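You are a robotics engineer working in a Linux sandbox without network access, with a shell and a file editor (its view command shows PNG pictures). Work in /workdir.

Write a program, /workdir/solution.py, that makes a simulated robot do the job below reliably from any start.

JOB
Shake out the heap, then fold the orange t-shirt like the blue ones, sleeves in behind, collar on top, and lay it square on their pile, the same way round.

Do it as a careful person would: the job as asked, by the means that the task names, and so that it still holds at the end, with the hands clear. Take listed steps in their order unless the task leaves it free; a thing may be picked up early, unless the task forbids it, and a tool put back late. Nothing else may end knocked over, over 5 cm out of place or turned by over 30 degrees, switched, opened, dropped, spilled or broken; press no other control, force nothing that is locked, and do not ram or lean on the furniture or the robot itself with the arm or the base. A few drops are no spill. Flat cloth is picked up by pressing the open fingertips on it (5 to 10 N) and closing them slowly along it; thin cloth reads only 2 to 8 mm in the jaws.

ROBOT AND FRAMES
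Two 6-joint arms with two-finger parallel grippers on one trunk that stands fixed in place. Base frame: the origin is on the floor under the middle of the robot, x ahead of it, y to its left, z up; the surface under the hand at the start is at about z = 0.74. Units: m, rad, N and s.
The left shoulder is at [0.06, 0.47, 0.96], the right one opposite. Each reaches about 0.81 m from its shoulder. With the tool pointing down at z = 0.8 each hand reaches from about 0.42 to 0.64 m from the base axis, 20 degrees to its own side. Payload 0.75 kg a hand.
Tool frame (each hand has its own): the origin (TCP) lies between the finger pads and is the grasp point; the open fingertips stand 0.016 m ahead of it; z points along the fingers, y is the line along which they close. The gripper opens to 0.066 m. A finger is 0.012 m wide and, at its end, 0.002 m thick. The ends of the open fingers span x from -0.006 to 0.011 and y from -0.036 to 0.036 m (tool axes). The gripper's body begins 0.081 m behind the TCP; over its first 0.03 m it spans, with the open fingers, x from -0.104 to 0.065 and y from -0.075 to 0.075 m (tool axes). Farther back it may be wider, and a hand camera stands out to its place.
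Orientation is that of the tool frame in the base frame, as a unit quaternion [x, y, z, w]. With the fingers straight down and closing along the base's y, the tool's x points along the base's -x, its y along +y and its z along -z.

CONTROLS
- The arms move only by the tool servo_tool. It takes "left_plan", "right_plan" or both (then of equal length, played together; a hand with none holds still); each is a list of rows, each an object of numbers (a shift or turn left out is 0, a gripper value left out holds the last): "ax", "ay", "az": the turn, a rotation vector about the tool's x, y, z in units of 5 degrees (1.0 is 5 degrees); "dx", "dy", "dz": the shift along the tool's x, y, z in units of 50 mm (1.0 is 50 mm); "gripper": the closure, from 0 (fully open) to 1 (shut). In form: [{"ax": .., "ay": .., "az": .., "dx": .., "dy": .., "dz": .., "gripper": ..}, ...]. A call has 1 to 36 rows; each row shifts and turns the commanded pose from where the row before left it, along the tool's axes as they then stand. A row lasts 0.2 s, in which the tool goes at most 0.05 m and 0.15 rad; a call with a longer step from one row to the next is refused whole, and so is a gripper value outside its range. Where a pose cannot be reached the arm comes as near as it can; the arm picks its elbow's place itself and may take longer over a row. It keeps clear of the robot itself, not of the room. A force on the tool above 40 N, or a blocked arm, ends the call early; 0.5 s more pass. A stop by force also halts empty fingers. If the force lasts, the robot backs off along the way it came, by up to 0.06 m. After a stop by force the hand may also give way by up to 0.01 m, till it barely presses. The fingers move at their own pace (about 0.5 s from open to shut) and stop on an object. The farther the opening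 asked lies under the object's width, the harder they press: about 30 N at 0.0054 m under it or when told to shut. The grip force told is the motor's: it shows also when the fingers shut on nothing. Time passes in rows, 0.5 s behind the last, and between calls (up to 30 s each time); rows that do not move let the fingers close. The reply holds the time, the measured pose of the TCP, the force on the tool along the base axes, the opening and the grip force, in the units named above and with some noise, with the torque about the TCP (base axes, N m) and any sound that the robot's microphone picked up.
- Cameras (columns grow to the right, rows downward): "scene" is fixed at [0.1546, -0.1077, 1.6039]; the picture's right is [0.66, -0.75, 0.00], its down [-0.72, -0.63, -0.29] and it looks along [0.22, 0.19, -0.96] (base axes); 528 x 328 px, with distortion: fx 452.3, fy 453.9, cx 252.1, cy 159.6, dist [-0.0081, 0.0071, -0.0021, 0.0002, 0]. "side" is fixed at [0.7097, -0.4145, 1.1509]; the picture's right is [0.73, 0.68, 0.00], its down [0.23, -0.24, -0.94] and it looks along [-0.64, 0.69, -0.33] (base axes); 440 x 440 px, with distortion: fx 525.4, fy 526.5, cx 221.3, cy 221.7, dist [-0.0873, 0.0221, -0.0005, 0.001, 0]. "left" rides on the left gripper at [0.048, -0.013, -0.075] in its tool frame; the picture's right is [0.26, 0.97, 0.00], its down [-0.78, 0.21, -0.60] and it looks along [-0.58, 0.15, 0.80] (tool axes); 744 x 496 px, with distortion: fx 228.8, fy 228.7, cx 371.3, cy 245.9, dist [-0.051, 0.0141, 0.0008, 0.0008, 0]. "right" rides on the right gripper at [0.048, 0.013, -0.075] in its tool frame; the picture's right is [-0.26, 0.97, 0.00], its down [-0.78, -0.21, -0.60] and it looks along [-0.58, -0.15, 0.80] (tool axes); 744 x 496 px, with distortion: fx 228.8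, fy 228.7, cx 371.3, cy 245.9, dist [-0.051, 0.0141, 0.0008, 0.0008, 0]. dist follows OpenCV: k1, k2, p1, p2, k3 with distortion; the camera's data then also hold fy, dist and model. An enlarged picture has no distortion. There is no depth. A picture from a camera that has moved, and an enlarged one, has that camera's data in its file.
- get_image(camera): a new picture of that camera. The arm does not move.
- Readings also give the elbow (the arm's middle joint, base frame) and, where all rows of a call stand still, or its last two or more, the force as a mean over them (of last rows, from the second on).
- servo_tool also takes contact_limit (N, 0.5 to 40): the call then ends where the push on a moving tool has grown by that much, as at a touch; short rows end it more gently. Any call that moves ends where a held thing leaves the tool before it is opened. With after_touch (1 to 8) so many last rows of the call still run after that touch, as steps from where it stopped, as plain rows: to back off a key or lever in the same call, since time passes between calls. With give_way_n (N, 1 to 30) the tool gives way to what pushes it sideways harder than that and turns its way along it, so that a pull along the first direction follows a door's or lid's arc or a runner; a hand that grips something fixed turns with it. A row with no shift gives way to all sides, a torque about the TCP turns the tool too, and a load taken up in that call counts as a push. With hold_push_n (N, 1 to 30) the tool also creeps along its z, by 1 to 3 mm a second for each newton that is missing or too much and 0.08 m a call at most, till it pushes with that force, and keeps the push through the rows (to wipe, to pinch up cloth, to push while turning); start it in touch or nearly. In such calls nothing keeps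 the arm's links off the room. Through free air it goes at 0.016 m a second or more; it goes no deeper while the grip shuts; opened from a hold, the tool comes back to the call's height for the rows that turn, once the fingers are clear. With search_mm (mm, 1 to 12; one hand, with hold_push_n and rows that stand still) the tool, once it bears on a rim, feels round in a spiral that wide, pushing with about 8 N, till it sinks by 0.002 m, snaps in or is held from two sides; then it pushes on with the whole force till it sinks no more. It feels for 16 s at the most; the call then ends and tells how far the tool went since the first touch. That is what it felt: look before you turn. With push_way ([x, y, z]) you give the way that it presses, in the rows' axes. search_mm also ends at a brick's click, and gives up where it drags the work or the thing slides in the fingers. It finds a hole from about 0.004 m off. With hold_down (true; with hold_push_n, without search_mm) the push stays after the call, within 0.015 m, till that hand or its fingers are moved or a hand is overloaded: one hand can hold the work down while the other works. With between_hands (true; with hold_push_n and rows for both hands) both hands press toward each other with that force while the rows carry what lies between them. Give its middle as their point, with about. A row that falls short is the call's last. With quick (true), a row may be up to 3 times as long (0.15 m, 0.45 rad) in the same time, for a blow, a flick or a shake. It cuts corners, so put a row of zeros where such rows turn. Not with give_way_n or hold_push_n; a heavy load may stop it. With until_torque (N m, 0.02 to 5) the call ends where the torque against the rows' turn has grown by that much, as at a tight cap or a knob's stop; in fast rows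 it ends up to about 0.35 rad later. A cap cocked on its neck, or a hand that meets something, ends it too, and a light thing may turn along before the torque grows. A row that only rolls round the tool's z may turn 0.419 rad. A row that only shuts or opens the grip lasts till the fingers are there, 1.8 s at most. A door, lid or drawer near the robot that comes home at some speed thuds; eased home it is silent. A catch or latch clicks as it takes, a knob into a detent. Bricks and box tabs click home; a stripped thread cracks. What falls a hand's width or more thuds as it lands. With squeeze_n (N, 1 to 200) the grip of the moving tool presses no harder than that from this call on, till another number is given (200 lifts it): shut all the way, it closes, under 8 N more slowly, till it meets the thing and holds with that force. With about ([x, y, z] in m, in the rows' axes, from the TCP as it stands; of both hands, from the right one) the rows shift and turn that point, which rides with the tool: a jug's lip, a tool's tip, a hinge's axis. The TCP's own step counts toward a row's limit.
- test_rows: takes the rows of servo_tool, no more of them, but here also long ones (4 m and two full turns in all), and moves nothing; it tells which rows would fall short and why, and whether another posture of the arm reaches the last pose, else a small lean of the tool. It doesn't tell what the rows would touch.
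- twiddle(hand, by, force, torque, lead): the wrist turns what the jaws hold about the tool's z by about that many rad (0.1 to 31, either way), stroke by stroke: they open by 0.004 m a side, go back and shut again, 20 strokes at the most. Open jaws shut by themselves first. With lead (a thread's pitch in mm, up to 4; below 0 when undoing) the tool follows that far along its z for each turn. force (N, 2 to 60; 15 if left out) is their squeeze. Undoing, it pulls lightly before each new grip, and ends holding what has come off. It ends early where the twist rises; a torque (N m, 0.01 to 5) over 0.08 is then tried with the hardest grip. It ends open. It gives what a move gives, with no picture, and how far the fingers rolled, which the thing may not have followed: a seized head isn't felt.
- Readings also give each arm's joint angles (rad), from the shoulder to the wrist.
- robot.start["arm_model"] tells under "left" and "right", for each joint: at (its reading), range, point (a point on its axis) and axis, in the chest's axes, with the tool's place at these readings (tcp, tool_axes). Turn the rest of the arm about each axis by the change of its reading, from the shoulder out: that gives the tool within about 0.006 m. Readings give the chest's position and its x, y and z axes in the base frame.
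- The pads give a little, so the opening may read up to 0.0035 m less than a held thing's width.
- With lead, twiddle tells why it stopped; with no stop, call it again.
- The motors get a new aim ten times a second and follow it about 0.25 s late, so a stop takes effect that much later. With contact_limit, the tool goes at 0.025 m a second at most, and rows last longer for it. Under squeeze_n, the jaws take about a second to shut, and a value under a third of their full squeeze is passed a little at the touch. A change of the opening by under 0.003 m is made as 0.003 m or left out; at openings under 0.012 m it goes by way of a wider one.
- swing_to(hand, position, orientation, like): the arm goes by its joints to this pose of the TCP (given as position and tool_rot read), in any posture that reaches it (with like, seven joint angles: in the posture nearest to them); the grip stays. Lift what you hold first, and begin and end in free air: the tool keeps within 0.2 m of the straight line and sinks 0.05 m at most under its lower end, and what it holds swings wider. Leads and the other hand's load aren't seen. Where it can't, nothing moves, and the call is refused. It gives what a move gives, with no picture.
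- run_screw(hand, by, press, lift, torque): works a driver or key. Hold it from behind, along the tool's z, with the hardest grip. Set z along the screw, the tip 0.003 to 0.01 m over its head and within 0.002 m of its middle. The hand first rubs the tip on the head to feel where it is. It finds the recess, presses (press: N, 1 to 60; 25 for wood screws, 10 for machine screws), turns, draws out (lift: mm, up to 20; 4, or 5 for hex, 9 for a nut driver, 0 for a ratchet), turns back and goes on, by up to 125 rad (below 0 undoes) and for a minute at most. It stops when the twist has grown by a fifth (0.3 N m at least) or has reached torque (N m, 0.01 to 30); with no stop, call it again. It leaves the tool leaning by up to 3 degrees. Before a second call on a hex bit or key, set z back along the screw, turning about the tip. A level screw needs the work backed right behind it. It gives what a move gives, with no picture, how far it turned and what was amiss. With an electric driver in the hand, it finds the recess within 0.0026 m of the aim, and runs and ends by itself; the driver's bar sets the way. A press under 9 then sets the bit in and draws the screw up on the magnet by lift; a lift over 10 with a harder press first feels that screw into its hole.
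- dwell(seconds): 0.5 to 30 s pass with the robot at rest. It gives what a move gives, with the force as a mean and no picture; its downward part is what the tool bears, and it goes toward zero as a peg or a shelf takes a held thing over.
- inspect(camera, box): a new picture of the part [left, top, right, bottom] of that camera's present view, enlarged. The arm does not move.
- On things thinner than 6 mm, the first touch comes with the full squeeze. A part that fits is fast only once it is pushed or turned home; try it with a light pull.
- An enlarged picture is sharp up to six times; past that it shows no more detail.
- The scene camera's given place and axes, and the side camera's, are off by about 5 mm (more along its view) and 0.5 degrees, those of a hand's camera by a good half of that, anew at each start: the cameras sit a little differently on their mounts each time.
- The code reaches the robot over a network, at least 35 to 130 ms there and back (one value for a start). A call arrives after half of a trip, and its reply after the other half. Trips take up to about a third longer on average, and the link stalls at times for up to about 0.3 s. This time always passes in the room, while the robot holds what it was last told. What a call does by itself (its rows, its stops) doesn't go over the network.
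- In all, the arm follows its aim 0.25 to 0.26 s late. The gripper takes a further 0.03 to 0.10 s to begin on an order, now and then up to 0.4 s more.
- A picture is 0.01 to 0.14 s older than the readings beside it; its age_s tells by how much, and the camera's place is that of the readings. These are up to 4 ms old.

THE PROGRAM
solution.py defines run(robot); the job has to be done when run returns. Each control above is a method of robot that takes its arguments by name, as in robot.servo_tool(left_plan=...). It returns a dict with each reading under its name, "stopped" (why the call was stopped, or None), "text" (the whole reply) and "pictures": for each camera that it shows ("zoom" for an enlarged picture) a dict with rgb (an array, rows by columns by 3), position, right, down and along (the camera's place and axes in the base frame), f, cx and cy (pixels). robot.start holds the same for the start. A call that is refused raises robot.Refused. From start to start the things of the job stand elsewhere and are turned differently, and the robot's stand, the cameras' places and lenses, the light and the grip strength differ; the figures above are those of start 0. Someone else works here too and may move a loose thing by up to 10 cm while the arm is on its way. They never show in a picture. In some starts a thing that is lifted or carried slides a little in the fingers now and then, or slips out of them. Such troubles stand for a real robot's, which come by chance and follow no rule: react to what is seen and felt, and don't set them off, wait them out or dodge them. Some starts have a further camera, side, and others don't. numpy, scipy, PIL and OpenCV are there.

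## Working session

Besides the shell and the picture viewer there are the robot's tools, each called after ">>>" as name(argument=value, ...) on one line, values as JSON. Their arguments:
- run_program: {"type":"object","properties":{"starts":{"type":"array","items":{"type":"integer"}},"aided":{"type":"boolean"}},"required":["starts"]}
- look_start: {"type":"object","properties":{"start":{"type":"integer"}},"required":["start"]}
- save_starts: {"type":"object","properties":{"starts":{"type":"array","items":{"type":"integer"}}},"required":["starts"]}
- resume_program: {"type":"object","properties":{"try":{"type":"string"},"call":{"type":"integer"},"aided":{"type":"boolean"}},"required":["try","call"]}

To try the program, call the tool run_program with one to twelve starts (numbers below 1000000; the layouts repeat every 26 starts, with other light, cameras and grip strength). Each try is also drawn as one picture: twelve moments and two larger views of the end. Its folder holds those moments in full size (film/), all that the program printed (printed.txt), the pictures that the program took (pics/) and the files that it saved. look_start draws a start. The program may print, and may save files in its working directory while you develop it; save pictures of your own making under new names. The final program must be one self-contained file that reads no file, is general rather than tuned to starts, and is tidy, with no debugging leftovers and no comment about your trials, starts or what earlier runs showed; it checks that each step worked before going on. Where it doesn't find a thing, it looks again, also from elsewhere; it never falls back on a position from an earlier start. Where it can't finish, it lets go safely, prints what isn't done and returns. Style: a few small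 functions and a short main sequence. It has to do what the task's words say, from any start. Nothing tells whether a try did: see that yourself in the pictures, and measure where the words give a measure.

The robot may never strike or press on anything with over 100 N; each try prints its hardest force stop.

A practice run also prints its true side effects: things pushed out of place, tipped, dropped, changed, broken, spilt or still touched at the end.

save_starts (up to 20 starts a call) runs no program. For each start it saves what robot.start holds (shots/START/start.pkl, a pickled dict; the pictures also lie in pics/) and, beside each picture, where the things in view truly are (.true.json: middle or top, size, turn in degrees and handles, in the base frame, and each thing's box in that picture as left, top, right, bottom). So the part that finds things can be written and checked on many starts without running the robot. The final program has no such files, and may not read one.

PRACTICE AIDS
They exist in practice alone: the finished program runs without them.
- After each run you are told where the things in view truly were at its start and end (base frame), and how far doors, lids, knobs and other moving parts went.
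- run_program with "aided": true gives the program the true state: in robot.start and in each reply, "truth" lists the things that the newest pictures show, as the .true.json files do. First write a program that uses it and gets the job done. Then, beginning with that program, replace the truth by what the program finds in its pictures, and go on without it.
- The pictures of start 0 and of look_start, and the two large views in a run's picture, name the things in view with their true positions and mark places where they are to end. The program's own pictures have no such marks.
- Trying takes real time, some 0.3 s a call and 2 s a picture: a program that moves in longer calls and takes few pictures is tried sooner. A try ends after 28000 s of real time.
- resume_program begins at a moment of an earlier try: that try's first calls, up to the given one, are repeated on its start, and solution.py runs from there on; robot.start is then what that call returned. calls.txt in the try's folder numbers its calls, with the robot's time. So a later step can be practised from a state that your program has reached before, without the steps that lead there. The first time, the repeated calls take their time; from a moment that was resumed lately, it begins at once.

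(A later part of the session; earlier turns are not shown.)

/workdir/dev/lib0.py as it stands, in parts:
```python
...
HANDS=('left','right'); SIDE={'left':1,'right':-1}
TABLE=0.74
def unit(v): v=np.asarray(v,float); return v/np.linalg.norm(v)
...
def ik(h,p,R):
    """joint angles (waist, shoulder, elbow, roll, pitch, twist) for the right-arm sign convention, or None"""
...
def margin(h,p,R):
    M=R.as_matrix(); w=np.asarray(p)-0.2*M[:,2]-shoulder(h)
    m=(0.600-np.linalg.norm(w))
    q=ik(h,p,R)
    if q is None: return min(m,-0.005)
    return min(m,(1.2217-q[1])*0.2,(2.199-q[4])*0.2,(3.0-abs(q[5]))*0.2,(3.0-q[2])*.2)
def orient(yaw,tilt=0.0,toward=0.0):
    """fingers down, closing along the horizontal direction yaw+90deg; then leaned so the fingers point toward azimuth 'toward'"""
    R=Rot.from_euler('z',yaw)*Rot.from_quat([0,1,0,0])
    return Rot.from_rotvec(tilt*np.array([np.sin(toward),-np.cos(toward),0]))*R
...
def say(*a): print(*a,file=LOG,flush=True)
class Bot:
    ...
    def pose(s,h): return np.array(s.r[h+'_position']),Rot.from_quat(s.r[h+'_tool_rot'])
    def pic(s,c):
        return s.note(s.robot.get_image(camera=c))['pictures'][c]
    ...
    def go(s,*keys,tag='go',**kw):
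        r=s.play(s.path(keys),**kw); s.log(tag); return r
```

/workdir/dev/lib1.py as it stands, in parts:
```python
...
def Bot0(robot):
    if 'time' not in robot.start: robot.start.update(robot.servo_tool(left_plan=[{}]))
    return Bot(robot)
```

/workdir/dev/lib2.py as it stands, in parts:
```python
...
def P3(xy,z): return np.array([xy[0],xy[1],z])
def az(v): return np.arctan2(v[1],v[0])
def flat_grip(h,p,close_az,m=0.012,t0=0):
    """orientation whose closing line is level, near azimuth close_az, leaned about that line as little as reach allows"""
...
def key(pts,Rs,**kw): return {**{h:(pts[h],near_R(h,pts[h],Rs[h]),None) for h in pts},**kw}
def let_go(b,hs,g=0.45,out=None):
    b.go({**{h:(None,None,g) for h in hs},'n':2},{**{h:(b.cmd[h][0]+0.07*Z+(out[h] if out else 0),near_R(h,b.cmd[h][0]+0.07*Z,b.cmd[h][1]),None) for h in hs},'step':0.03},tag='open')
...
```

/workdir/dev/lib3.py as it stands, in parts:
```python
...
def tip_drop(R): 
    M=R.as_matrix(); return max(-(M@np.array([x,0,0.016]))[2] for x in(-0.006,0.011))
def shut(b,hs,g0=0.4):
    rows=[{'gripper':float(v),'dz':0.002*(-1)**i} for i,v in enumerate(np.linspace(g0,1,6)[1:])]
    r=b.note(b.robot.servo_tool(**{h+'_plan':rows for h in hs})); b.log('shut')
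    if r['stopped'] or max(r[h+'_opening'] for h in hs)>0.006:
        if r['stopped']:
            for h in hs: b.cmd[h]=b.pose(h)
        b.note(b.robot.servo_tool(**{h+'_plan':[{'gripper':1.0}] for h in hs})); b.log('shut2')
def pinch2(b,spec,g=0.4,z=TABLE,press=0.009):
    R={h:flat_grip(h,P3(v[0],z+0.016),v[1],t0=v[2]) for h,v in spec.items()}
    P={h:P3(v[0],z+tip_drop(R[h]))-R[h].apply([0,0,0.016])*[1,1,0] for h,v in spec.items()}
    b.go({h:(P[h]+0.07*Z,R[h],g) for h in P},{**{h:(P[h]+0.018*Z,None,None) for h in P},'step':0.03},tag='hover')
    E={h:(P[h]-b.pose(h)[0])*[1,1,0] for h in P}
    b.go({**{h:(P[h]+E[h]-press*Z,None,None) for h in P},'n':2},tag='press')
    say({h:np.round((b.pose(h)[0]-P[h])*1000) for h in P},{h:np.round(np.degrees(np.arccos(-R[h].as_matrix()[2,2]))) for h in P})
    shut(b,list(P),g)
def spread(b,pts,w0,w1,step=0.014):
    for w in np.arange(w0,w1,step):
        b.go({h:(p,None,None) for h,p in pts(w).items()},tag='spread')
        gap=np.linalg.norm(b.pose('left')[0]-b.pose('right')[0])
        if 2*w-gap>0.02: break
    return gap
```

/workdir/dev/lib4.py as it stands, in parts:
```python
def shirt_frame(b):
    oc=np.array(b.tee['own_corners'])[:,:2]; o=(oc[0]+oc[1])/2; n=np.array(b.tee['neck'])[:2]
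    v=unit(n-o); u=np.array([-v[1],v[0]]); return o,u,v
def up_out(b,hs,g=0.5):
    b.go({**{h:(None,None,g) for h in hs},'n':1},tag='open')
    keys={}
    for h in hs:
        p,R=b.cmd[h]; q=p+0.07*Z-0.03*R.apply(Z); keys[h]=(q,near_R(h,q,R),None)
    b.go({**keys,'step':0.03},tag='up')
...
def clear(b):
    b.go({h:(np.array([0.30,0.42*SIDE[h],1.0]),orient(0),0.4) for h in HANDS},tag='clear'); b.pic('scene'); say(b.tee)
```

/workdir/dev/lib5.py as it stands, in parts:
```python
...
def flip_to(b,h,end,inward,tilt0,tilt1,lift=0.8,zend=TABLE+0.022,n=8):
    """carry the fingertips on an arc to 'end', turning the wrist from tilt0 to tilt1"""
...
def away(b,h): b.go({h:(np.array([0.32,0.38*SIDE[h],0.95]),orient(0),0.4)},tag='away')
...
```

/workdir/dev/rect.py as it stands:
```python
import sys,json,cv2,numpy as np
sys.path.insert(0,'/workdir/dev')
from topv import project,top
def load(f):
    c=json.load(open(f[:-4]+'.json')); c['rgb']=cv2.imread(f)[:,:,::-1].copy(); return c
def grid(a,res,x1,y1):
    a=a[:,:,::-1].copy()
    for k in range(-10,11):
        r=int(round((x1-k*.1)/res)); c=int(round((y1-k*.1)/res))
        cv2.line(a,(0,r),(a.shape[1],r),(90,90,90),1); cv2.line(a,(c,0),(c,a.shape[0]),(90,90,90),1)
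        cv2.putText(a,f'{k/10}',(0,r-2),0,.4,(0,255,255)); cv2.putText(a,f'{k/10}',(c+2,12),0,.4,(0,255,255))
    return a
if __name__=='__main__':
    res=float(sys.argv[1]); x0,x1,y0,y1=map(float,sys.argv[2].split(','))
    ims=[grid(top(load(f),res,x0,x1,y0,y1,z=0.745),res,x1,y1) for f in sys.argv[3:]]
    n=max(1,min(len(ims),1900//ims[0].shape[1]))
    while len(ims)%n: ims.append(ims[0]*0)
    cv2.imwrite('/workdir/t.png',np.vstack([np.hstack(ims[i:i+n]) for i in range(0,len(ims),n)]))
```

View /workdir/t.png

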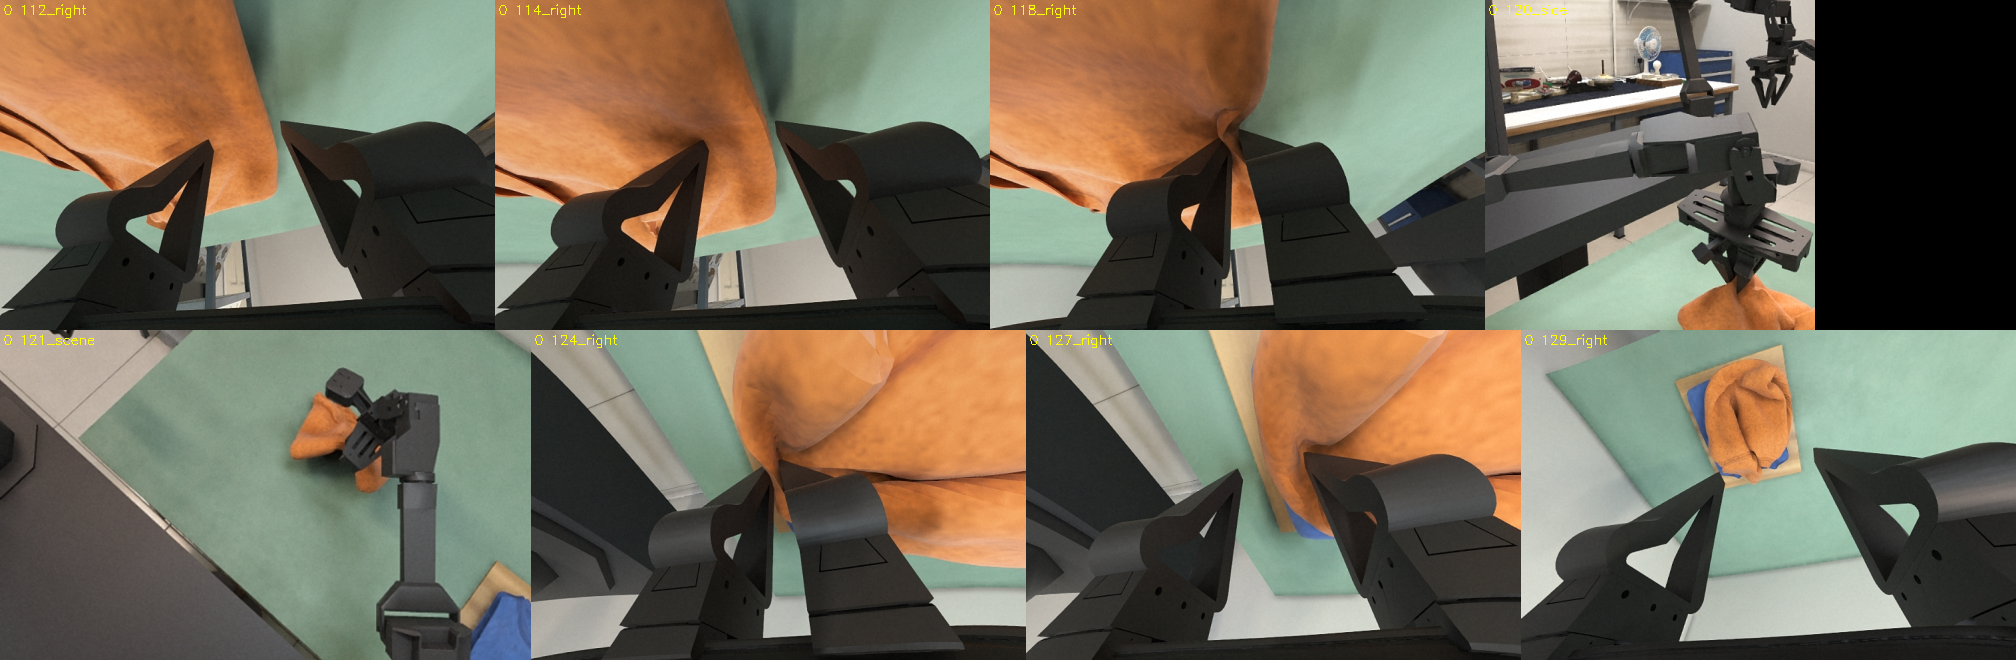

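View /workdir/runs/017_start0/film.png

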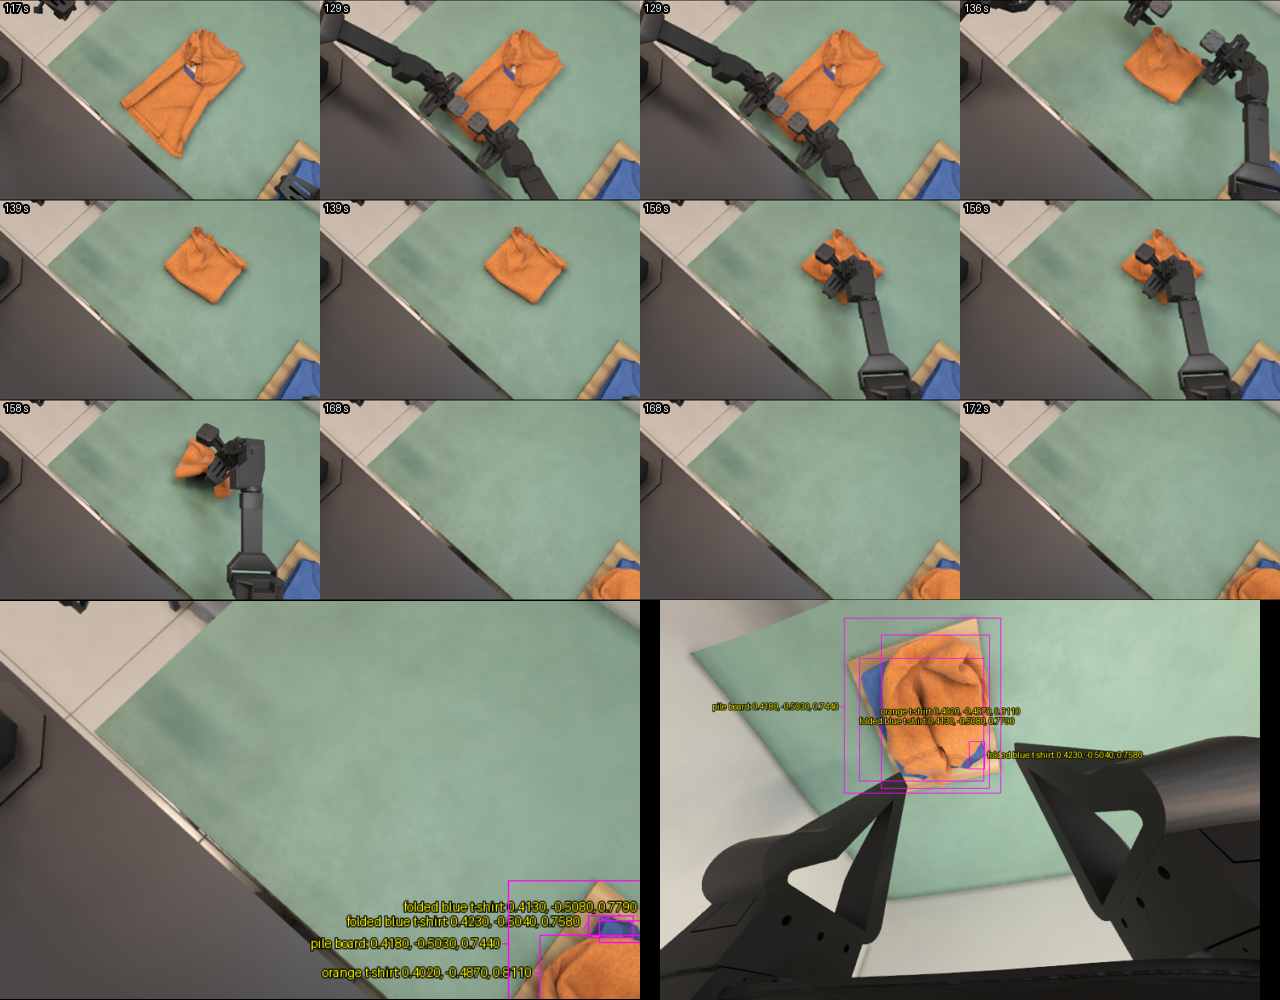

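```bash
cd /workdir; cat > dev/lib6.py <<'E'
def scoop_R(h,inward,tilt,pts):
    a=az(inward); c=[orient(a+s*np.pi/2,tilt,a) for s in(1,-1)]
    say('scoop margins',[[round(margin(h,p,R),3) for p in pts] for R in c],[[np.round(ik(h,p,R),2) for p in pts] for R in c])
    return min(c,key=lambda R:max(abs(ik(h,p,R)[5]) for p in pts))
def low_tip(R,g):
    y=R.apply([0,1,0]); y=-y*np.sign(y[2]); return (0.033*(1-g)+0.002)*y+0.016*R.apply(Z)
def scoop(b,h,e,inward,R,depth,out=0.015):
    n=P3(unit(inward),0); tip=P3(e,TABLE)-out*n; p=tip-low_tip(R,0)
    b.go({h:(p+0.12*Z-0.03*n,R,0.0)},{h:(p+0.02*Z,None,None),'step':0.03},tag='hover')
    E=(p-b.pose(h)[0])*[1,1,0]
    b.go({h:(p+E-0.008*Z,None,None),'n':3},tag='press'); zc=b.pose(h)[0][2]; say('contact',zc-p[2]); b.pic(h)
    q=p+E; q[2]=zc-0.003; q=q+(out+depth)*n
    b.go({h:(q,None,None),'step':0.012},tag='slide'); b.pic(h)
    b.go(*[{h:(q+low_tip(R,0)-low_tip(R,g)+0.02*g*Z,None,g)} for g in np.linspace(0,1,7)[1:]],tag='shut'); b.pic(h)
E
cat > dev/e13.py <<'E'
def run(robot):
    b=Bot0(robot); h='right'; T=np.radians(56)
    e=np.array([0.55,-0.108]); 
    R=scoop_R(h,[0,1],T,[np.array([0.55,-0.1,0.78]),np.array([0.413,-0.6,0.82])])
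    scoop(b,h,e,[0,1],R,0.035); b.pic('scene')
    b.go({h:([0.52,-0.13,0.79],None,None),'step':0.02},{h:([0.43,-0.25,0.81],None,None),'step':0.025},{h:([0.413,-0.32,0.87],None,None),'step':0.025},tag='drag'); b.pic('scene'); b.pic(h)
    b.go({h:([0.413,-0.42,0.89],None,None),'step':0.025},tag='drag'); b.pic('scene')
    b.go({h:([0.413,-0.50,0.85],None,None),'step':0.025},{h:([0.413,-0.585,0.825],None,None),'step':0.02},tag='drag'); b.pic(h)
    q=b.cmd[h][0]
    b.go(*[{h:(q+low_tip(R,1)-low_tip(R,g),None,g)} for g in(0.8,0.6)],tag='open')
    q=b.cmd[h][0]
    b.go({h:(q+[0,-0.05,0.0],None,None),'step':0.02},{h:(q+[0,-0.07,0.1],None,None)},{h:([0.42,-0.45,1.08],orient(0),0.0)},tag='look'); b.pic(h); say(b.tee)
E
./mk dev/lib[0-6].py dev/e13.py
```

```text
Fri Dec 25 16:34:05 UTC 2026
```

>>> resume_program(try="runs/016_start0", call=84, aided=true)

```text
start 0: the program ran to its end; ended at 159 s after 18 calls; force stops 0; side effects: none; picture: runs/018_start0/film.png
truly, at the start (base frame, m): orange t-shirt middle [0.346, -0.042, 0.774], its own corners (two of the hem, then the upper outer ends) [[0.277, -0.037, 0.742], [0.333, -0.042, 0.741], [0.367, -0.138, 0.741], [0.293, 0.044, 0.745]], the middle of its top edge [0.437, -0.055, 0.742], 21% lying open
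truly, at the end (base frame, m): orange t-shirt middle [0.412, -0.491, 0.804], its own corners (two of the hem, then the upper outer ends) [[0.506, -0.397, 0.793], [0.488, -0.564, 0.793], [0.415, -0.483, 0.802], [0.403, -0.468, 0.799]], the middle of its top edge [0.484, -0.482, 0.794], 29% lying open; folded blue t-shirt middle [0.413, -0.512, 0.779], turned -89.0 degrees; pile board middle [0.418, -0.503, 0.744], turned -90.0 degrees
```

```bash
cd /workdir; ./show 9 3 330
```

```text
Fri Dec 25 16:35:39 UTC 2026
runs/018_start0 102 158.9 s get_image
scoop margins [[np.float64(0.041), np.float64(0.097)], [np.float64(0.041), np.float64(0.097)]] [[array([0.39, 1.02, 1.17, 1.23, 0.95, 2.75]), array([-0.7 ,  0.74,  1.61,  0.69,  1.56,  2.15])], [array
[hover] t=142.4 l:[0.298, 0.421, 1.001] e=[-1, 0, 0] o=39.8 r:[0.55, -0.127, 0.795] e=[0, -10, -3] o=65.9  
[press] t=143.6 l:[0.298, 0.421, 1.001] e=[-1, 0, 0] o=39.8 r:[0.551, -0.117, 0.769] e=[1, -11, -1] o=65.9  
contact -0.008963401494958334
[slide] t=145.2 l:[0.298, 0.422, 1.001] e=[-1, 1, 0] o=39.8 r:[0.571, -0.087, 0.77] e=[21, -30, 4] o=65.5  
[shut] t=147.0 l:[0.297, 0.422, 1.0] e=[-2, 1, 0] o=39.8 r:[0.549, -0.074, 0.757] e=[-1, 2, -2] o=5.1  
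[drag] t=150.7 l:[0.297, 0.421, 1.0] e=[-2, 0, 0] o=39.8 r:[0.413, -0.321, 0.866] e=[0, -1, -3] o=5.1  
[drag] t=152.3 l:[0.297, 0.421, 1.0] e=[-2, 0, -1] o=39.8 r:[0.408, -0.42, 0.887] e=[-5, 0, -3] o=5.1  
[drag] t=154.7 l:[0.297, 0.422, 1.0] e=[-2, 1, -1] o=39.8 r:[0.409, -0.583, 0.826] e=[-4, 2, 1] o=5.1  
[open] t=155.7 l:[0.297, 0.422, 1.0] e=[-2, 1, -1] o=39.8 r:[0.409, -0.582, 0.829] e=[-4, -4, -7] o=26.1  
[look] t=158.8 l:[0.297, 0.422, 1.0] e=[-2, 1, -1] o=39.8 r:[0.418, -0.453, 1.073] e=[-3, -3, -7] o=65.9  
```

View /workdir/t.png

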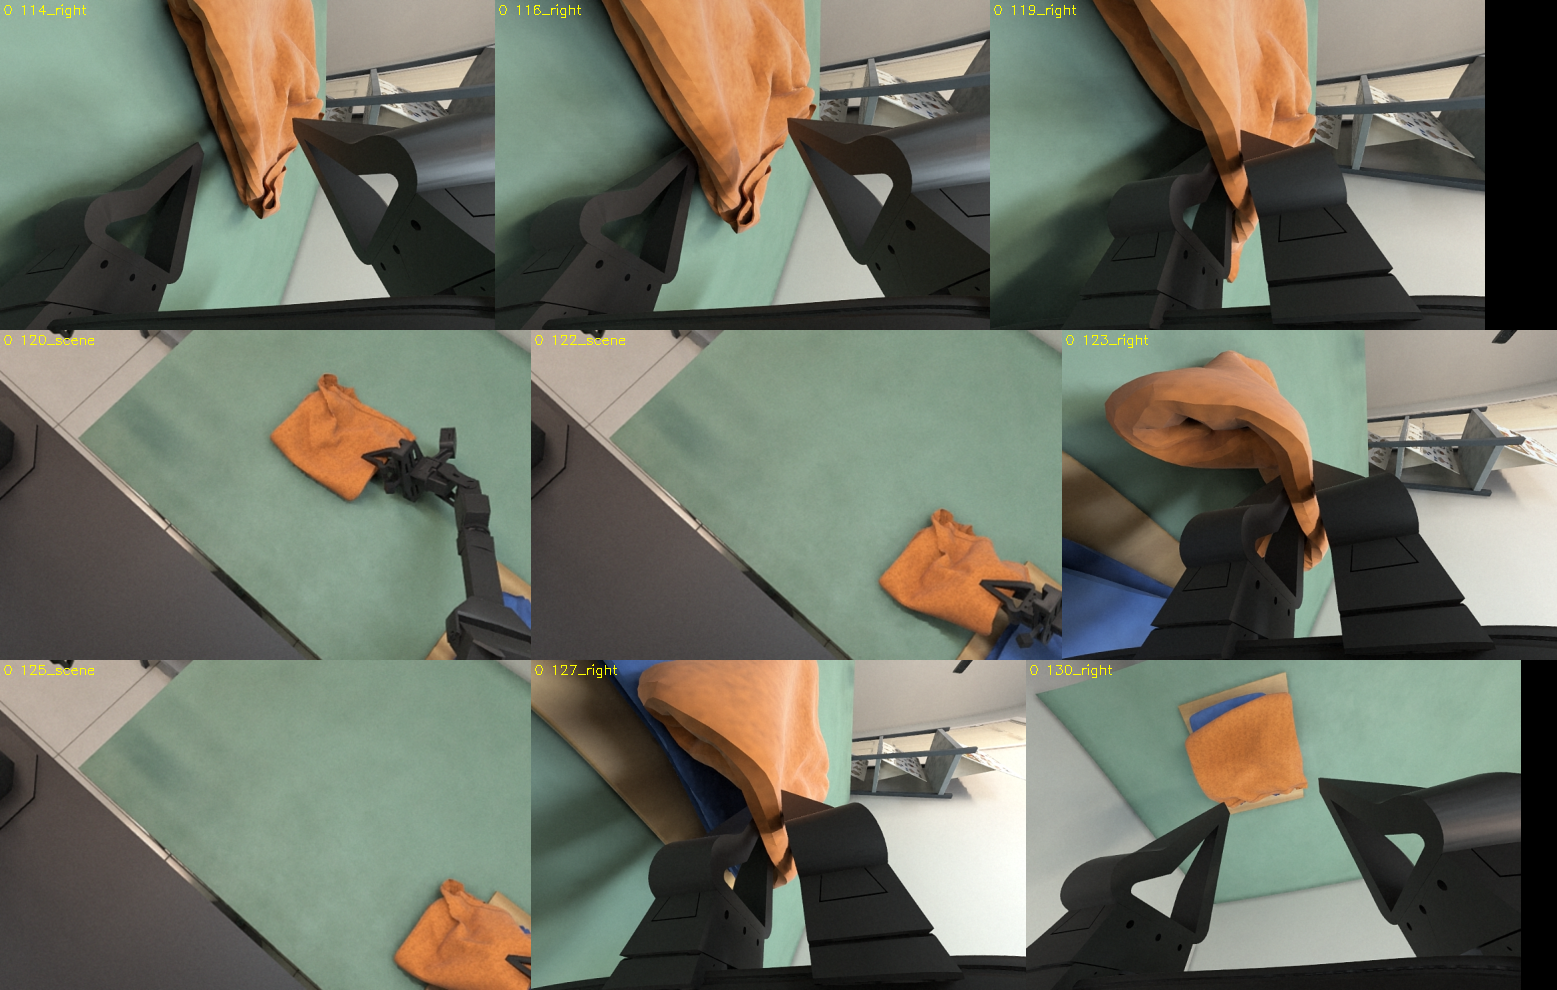

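```bash
cd /workdir; python3 - <<E
import cv2
a=cv2.imread('runs/018_start0/pics/130_right.png')[0:260,190:470]; a=cv2.resize(a,None,fx=2.5,fy=2.5,interpolation=cv2.INTER_CUBIC)
b=cv2.imread('runs/018_start0/pics/122_scene.png')[130:328,310:528]; b=cv2.resize(b,(int(218*650/198),650),interpolation=cv2.INTER_CUBIC)
import numpy as np
cv2.imwrite('t.png',np.hstack([a,b]))
E
grep "'name'" runs/018_start0/log.txt | tail -1
```

```text
{'name': 'orange t-shirt', 'centre': [0.412, -0.491, 0.804], 'corners': [[0.32, -0.392, 0.785], [0.352, -0.607, 0.821], [0.519, -0.58, 0.795], [0.512, -0.382, 0.793]], 'top_z': 0.848, 'own_corners': [[0.506, -0.397, 0.793], [0.488, -0.564, 0.793], [0.415, -0.483, 0.802], [0.403, -0.468, 0.799]], 'lies_open': 0.29, 'neck': [0.484, -0.482, 0.794]}
```

View /workdir/t.png

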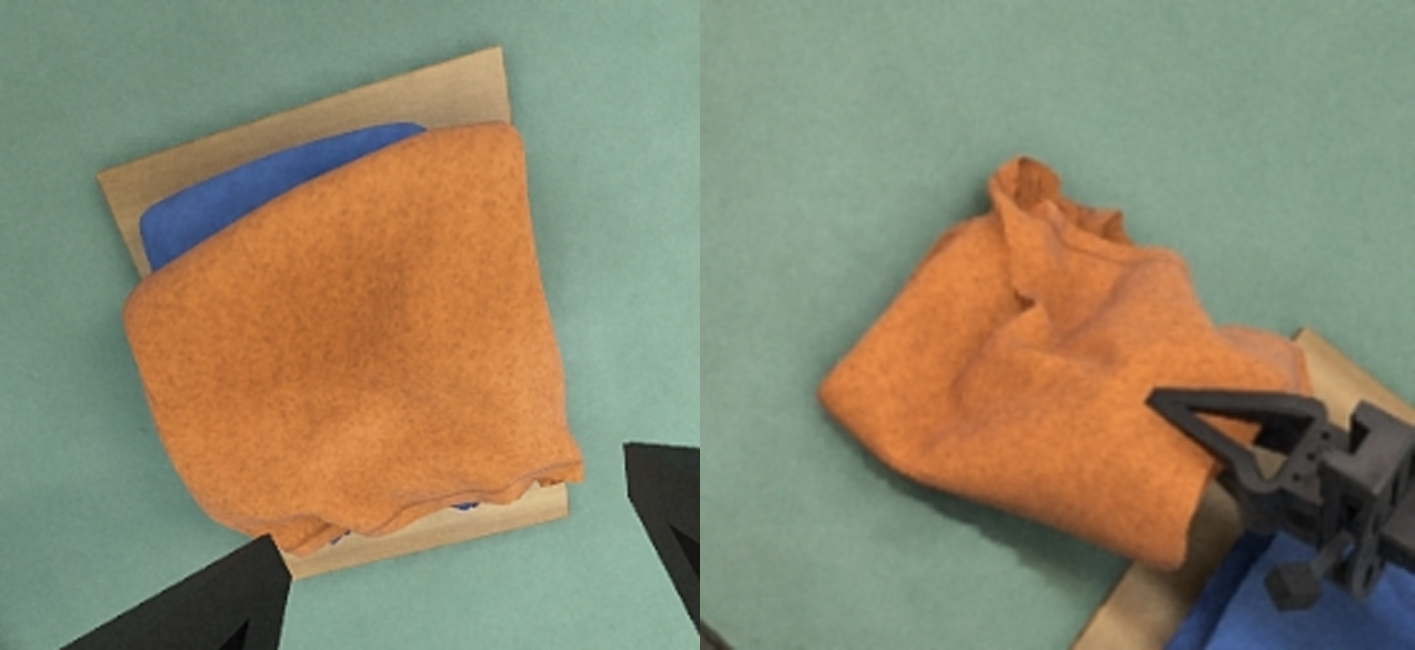

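```bash
cd /workdir; cat > dev/e14.py <<'E'
def run(robot):
    b=Bot0(robot)
    pinch2(b,{'right':((0.545,0.03),1.3,0),'left':((0.397,0.221),0.5,0)})
    D={h:orient(-0.3*SIDE[h]) for h in HANDS}
    def pts(x,z,w): return {h:np.array([x,SIDE[h]*w,z]) for h in HANDS}
    b.go(key({h:b.cmd[h][0]+0.08*Z for h in HANDS},{h:b.cmd[h][1] for h in HANDS}),key(pts(0.45,1.2,0.105),D),tag='hang')
    w=spread(b,lambda w:pts(0.45,1.2,w),0.12,0.2)/2-0.004
    b.pic('side')
    b.go(key(pts(0.70,1.19,w),D),key(pts(0.66,1.08,w),D),key(pts(0.45,0.85,w),D),key(pts(0.30,0.775,w),D),tag='lay')
    let_go(b,HANDS); clear(b)
    o,u,v=shirt_frame(b); W=0.0945
    for h in HANDS:
        s=SIDE[h]; uu=u*np.sign(u[1])*s
        oc=np.array(b.tee['own_corners'])[:2,:2]; c=oc[np.argmax(oc@uu)]
        e=c+0.05*v; d=(e-o)@uu-W; say('edge',e,d)
        R=flat_grip(h,P3(e,TABLE+0.016),az(uu)); p=P3(e-0.008*uu,TABLE+tip_drop(R))-R.apply([0,0,0.016])*[1,1,0]
        b.go({h:(p+0.07*Z,R,0.4)},{h:(p+0.018*Z,None,None),'step':0.03},tag='hover')
        E=(p-b.pose(h)[0])*[1,1,0]
        b.go({h:(p+E-0.007*Z,None,None),'n':2},tag='press'); shut(b,[h]); b.pic(h)
        flip_to(b,h,e-(2*d-0.01)*uu,-uu,0,-0.4,lift=1.0); b.pic('scene'); up_out(b,[h]); away(b,h); b.pic('scene')
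E
./mk dev/lib[0-6].py dev/e14.py
```

```text
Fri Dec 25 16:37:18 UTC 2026
```

>>> resume_program(try="runs/008_start0", call=30, aided=true)

```text
start 0: the program ran to its end; ended at 115 s after 32 calls; force stops 0; side effects: none; picture: runs/019_start0/film.png
truly, at the start (base frame, m): orange t-shirt middle [0.346, -0.042, 0.774], its own corners (two of the hem, then the upper outer ends) [[0.277, -0.037, 0.742], [0.333, -0.042, 0.741], [0.367, -0.138, 0.741], [0.293, 0.044, 0.745]], the middle of its top edge [0.437, -0.055, 0.742], 21% lying open
truly, at the end (base frame, m): orange t-shirt middle [0.453, 0.001, 0.746], its own corners (two of the hem, then the upper outer ends) [[0.662, 0.087, 0.742], [0.669, -0.146, 0.752], [0.383, -0.165, 0.741], [0.37, 0.125, 0.746]], the middle of its top edge [0.271, 0.018, 0.742], 80% lying open; folded blue t-shirt middle [0.413, -0.508, 0.779], turned -89.0 degrees; folded blue t-shirt middle [0.423, -0.504, 0.758], turned -91.0 degrees; pile board middle [0.418, -0.503, 0.744], turned -90.0 degrees
```

```bash
cd /workdir; ./show 8 4 330
```

```text
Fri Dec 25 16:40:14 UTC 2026
runs/019_start0 62 115.0 s get_image
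[hover] t=60.4 l:[0.407, 0.224, 0.78] e=[10, 3, 6] o=39.8 r:[0.544, 0.017, 0.776] e=[7, -8, -1] o=39.8  
[press] t=61.4 l:[0.403, 0.221, 0.759] e=[16, 3, 12] o=39.8 r:[0.547, 0.026, 0.766] e=[18, -8, 15] o=39.4  
{'right': array([11.,  1.,  6.]), 'left': array([6., 0., 3.])} {'right': np.float64(39.0), 'left': np.float64(0.0)}
[shut] t=68.6 l:[0.402, 0.218, 0.758] e=[15, 1, 11] o=3.1 r:[0.544, 0.032, 0.765] e=[15, -2, 15] o=2.0  
[hang] t=71.4 l:[0.454, 0.108, 1.197] e=[4, 3, -3] o=3.1 r:[0.454, -0.104, 1.201] e=[4, 1, 1] o=2.0  
[spread] t=72.1 l:[0.456, 0.116, 1.191] e=[6, -4, -9] o=3.1 r:[0.458, -0.116, 1.196] e=[8, 4, -4] o=2.0  
[spread] t=73.0 l:[0.455, 0.128, 1.191] e=[5, -6, -9] o=3.1 r:[0.457, -0.128, 1.195] e=[7, 6, -5] o=2.0  
[spread] t=73.8 l:[0.451, 0.136, 1.192] e=[1, -12, -8] o=3.1 r:[0.452, -0.136, 1.195] e=[2, 12, -5] o=2.0  
[lay] t=78.8 l:[0.31, 0.13, 0.771] e=[10, -2, -4] o=3.1 r:[0.309, -0.131, 0.773] e=[9, 1, -2] o=2.0  
[open] t=80.6 l:[0.306, 0.138, 0.835] e=[6, 6, -10] o=36.3 r:[0.304, -0.138, 0.838] e=[4, -6, -7] o=35.9  
[clear] t=82.7 l:[0.302, 0.419, 0.997] e=[2, -1, -3] o=39.4 r:[0.301, -0.419, 0.998] e=[1, 1, -2] o=40.2  
edge [0.59775145 0.109636  ] 0.03725270323346941
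[hover] t=86.2 l:[0.6, 0.109, 0.778] e=[10, 6, 1] o=39.4 r:[0.3, -0.42, 0.999] e=[1, 1, -1] o=40.2  
[press] t=87.1 l:[0.597, 0.103, 0.761] e=[16, 7, 9] o=39.0 r:[0.301, -0.42, 0.999] e=[1, 1, -1] o=40.2  
[shut] t=89.9 l:[0.594, 0.1, 0.76] e=[14, 4, 9] o=2.0 r:[0.301, -0.42, 1.0] e=[1, 0, 0] o=40.2  
[fold] t=92.1 l:[0.593, 0.054, 0.759] e=[16, 8, 2] o=2.0 r:[0.302, -0.42, 1.0] e=[2, 0, 0] o=40.2  
[open] t=93.0 l:[0.592, 0.053, 0.758] e=[15, 7, 1] o=32.4 r:[0.302, -0.42, 1.0] e=[2, 0, 0] o=40.2  
[up] t=94.4 l:[0.566, 0.054, 0.832] e=[12, 8, -14] o=33.1 r:[0.302, -0.42, 1.0] e=[2, 1, 0] o=40.2  
[away] t=97.0 l:[0.326, 0.378, 0.951] e=[6, -2, 1] o=40.2 r:[0.302, -0.42, 1.001] e=[2, 1, 1] o=40.2  
edge [ 0.59575145 -0.153364  ] 0.03314009936623982
[hover] t=100.0 l:[0.325, 0.377, 0.951] e=[5, -3, 1] o=40.2 r:[0.602, -0.151, 0.781] e=[9, -6, 4] o=40.2  
[press] t=100.9 l:[0.325, 0.377, 0.951] e=[5, -3, 1] o=40.2 r:[0.598, -0.144, 0.762] e=[13, -6, 11] o=39.8  
[shut] t=108.1 l:[0.324, 0.378, 0.951] e=[4, -2, 1] o=40.2 r:[0.596, -0.141, 0.762] e=[12, -3, 10] o=2.7  
[fold] t=110.3 l:[0.324, 0.378, 0.951] e=[4, -2, 1] o=40.2 r:[0.611, -0.102, 0.765] e=[14, -6, 6] o=2.7  
[open] t=111.3 l:[0.324, 0.378, 0.951] e=[4, -2, 1] o=40.2 r:[0.61, -0.103, 0.764] e=[13, -6, 5] o=32.8  
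[up] t=112.6 l:[0.324, 0.378, 0.951] e=[4, -2, 1] o=40.2 r:[0.59, -0.1, 0.842] e=[11, -7, -11] o=32.8  
[away] t=115.0 l:[0.324, 0.378, 0.951] e=[4, -2, 1] o=40.2 r:[0.328, -0.378, 0.954] e=[8, 2, 4] o=39.8  
```

View /workdir/t.png

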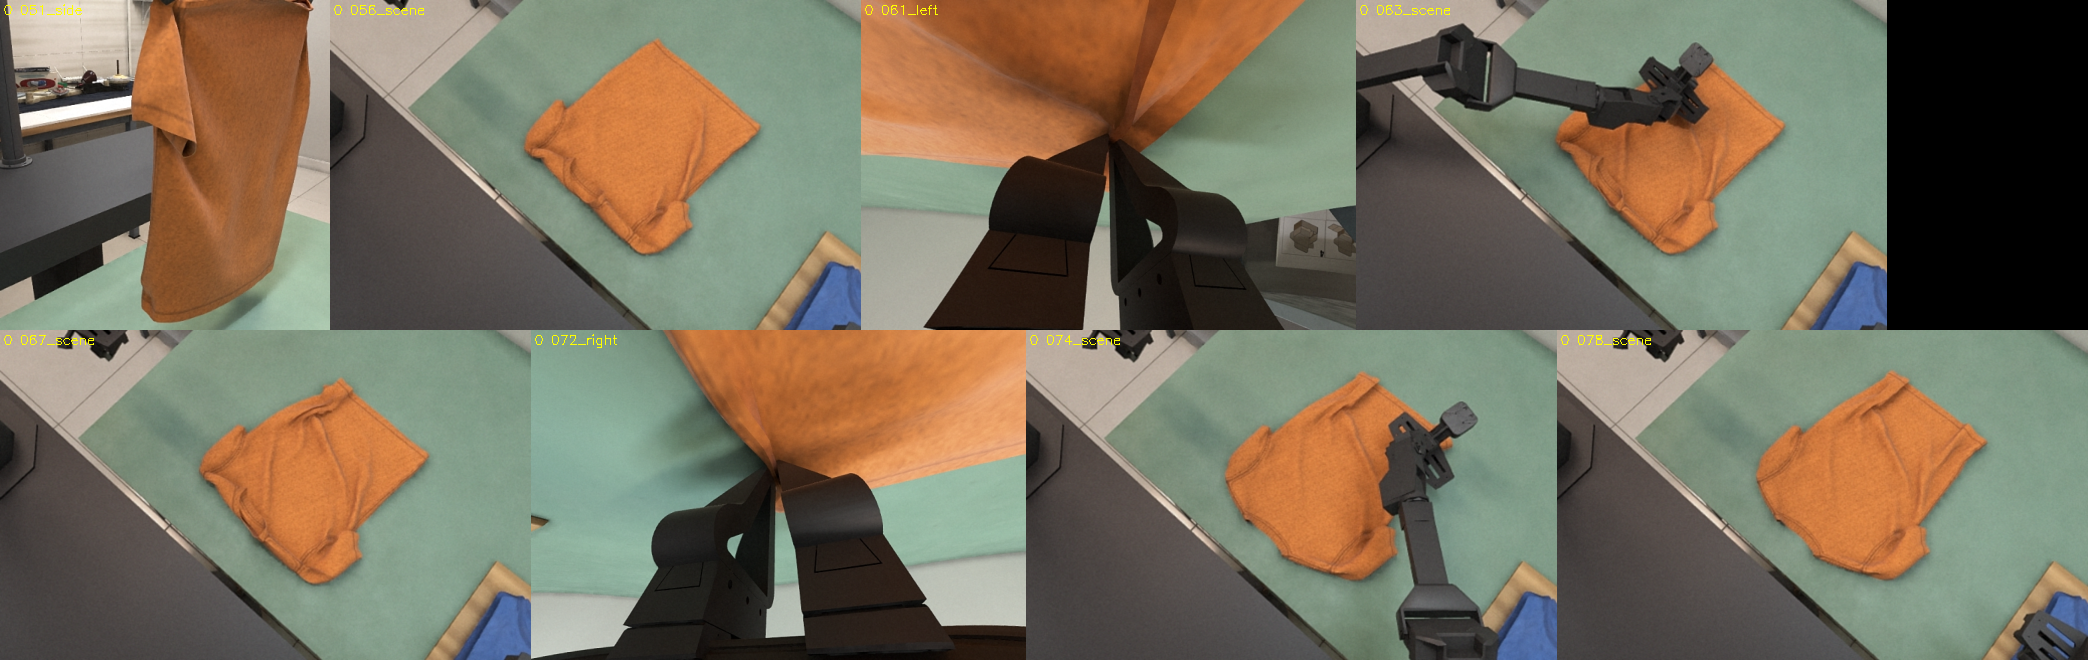

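```bash
cd /workdir; ls runs/008_start0/pics/*scene.png; python3 dev/rect.py 0.001 0.2,0.75,-0.32,0.32 $(ls runs/008_start0/pics/*scene.png | tail -1) runs/019_start0/pics/056_scene.png
```

```text
runs/008_start0/pics/000_scene.png
runs/008_start0/pics/008_scene.png
runs/008_start0/pics/010_scene.png
runs/008_start0/pics/020_scene.png
runs/008_start0/pics/022_scene.png
runs/008_start0/pics/037_scene.png
```

View /workdir/t.png

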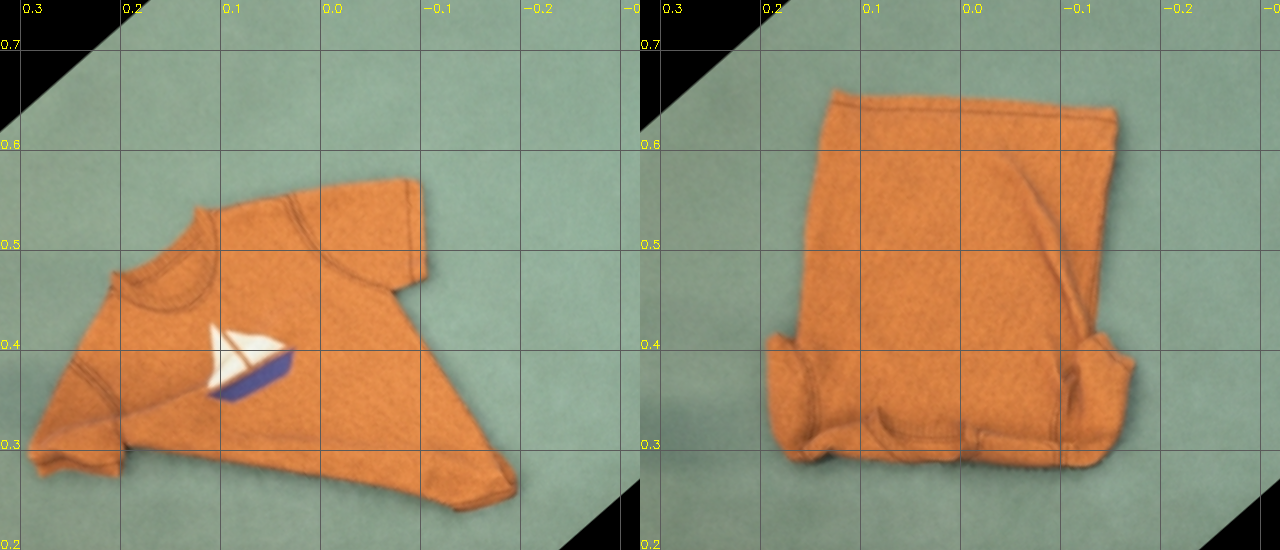

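```bash
cd /workdir; cat > dev/e15.py <<'E'
import json
def run(robot):
    b=Bot0(robot); rng=np.random.default_rng(1); D=[]
    def rec():
        for h in HANDS:
            p,R=b.cmd[h]; pm,Rm=b.pose(h)
            D.append(dict(h=h,p=list(p),q=list(R.as_quat()),pm=list(pm),qm=list(Rm.as_quat()),j=b.r[h+'_joint angles'],F=b.r[h+'_ft_force']))
    for k in range(8):
        P={h:np.array([rng.uniform(.3,.6),SIDE[h]*rng.uniform(.16,.3),0.93]) for h in HANDS}
        R={h:orient(rng.uniform(-1.2,1.2)) for h in HANDS}
        b.go(key({h:P[h]+0.05*Z for h in HANDS},R)); rec()
        b.go(key(P,R)); rec()
        for i in range(3):
            P={h:P[h]+rng.normal(0,.012,3) for h in HANDS}; b.go(key(P,R)); rec()
    json.dump(D,open('joints.json','w'))
    # looks at the middle
    def look(h,cam,tgt,yaw):
        d=unit(np.array(tgt)-cam); t=np.arccos(-d[2]); R=orient(yaw,t-0.1,az(d)); return (np.array(cam)-R.apply([0.048,0,-0.075]),R,0.0)
    b.go({h:look(h,[0.47,0.42*SIDE[h],1.2],[0.47,0.1*SIDE[h],0.74],-SIDE[h]*np.pi/2) for h in HANDS}); b.pic('scene'); b.pic('left'); b.pic('right')
    b.go({h:look(h,[0.47,0.42*SIDE[h],1.2],[0.47,0.1*SIDE[h],0.74],SIDE[h]*np.pi/2*0) for h in HANDS}); b.pic('scene'); b.pic('left'); b.pic('right')
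    for p,yaw in(([0.48,-0.5,1.10],0),([0.48,-0.5,0.95],0),([0.48,-0.40,1.0],0),([0.48,-0.6,1.0],0),([0.42,-0.5,1.05],1.57),([0.42,-0.5,1.05],-1.57)):
        b.go({'right':(p,orient(yaw),0.0)}); b.pic('right')
E
./mk dev/lib[0-6].py dev/e15.py
```

```text
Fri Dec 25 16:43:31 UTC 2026
```

>>> run_program(starts=[2,9,18], aided=true)

```text
start 2: the program ran to its end; ended at 63 s after 60 calls; force stops 0; side effects: none; picture: runs/020_start2/film.png
truly, at the start (base frame, m): orange t-shirt middle [0.333, -0.143, 0.774], its own corners (two of the hem, then the upper outer ends) [[0.263, -0.142, 0.742], [0.32, -0.143, 0.741], [0.36, -0.237, 0.741], [0.274, -0.061, 0.745]], the middle of its top edge [0.425, -0.149, 0.742], 21% lying open; folded blue t-shirt middle [0.415, -0.613, 0.779], turned -89.0 degrees; folded blue t-shirt middle [0.425, -0.609, 0.758], turned -91.0 degrees; pile board middle [0.42, -0.608, 0.744], turned -90.0 degrees
truly, at the end (base frame, m): orange t-shirt middle [0.333, -0.143, 0.774], its own corners (two of the hem, then the upper outer ends) [[0.263, -0.142, 0.742], [0.32, -0.143, 0.741], [0.36, -0.237, 0.741], [0.274, -0.061, 0.745]], the middle of its top edge [0.425, -0.149, 0.742], 21% lying open; folded blue t-shirt middle [0.415, -0.613, 0.779], turned -89.0 degrees; folded blue t-shirt middle [0.425, -0.609, 0.758], turned -91.0 degrees; pile board middle [0.42, -0.608, 0.744], turned -90.0 degrees

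start 9: the program ran to its end; ended at 64 s after 60 calls; force stops 0; side effects: none; picture: runs/020_start9/film.png
truly, at the start (base frame, m): orange t-shirt middle [0.379, 0.093, 0.774], its own corners (two of the hem, then the upper outer ends) [[0.31, 0.1, 0.742], [0.366, 0.093, 0.741], [0.397, -0.003, 0.741], [0.328, 0.18, 0.745]], the middle of its top edge [0.47, 0.078, 0.742], 21% lying open; folded blue t-shirt middle [0.463, -0.456, 0.779], turned -89.0 degrees; folded blue t-shirt middle [0.473, -0.452, 0.758], turned -91.0 degrees; pile board middle [0.468, -0.452, 0.744], turned -90.0 degrees
truly, at the end (base frame, m): orange t-shirt middle [0.379, 0.093, 0.774], its own corners (two of the hem, then the upper outer ends) [[0.31, 0.1, 0.742], [0.366, 0.093, 0.741], [0.397, -0.003, 0.741], [0.328, 0.18, 0.745]], the middle of its top edge [0.47, 0.078, 0.742], 21% lying open; folded blue t-shirt middle [0.463, -0.456, 0.779], turned -89.0 degrees; folded blue t-shirt middle [0.473, -0.452, 0.758], turned -91.0 degrees; pile board middle [0.468, -0.452, 0.744], turned -90.0 degrees

start 18: the program ran to its end; ended at 62 s after 60 calls; force stops 0; side effects: none; picture: runs/020_start18/film.png
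truly, at the start (base frame, m): orange t-shirt middle [0.351, 0.042, 0.774], its own corners (two of the hem, then the upper outer ends) [[0.281, 0.043, 0.742], [0.338, 0.042, 0.741], [0.378, -0.052, 0.741], [0.291, 0.125, 0.745]], the middle of its top edge [0.443, 0.036, 0.742], 21% lying open; folded blue t-shirt middle [0.408, -0.513, 0.779], turned -93.0 degrees; folded blue t-shirt middle [0.418, -0.513, 0.758], turned -95.0 degrees; pile board middle [0.414, -0.509, 0.744], turned -94.0 degrees
truly, at the end (base frame, m): orange t-shirt middle [0.351, 0.042, 0.774], its own corners (two of the hem, then the upper outer ends) [[0.281, 0.043, 0.742], [0.338, 0.042, 0.741], [0.378, -0.052, 0.741], [0.291, 0.125, 0.745]], the middle of its top edge [0.443, 0.036, 0.742], 21% lying open; folded blue t-shirt middle [0.408, -0.513, 0.779], turned -93.0 degrees; folded blue t-shirt middle [0.418, -0.513, 0.758], turned -95.0 degrees; pile board middle [0.414, -0.509, 0.744], turned -94.0 degrees
```

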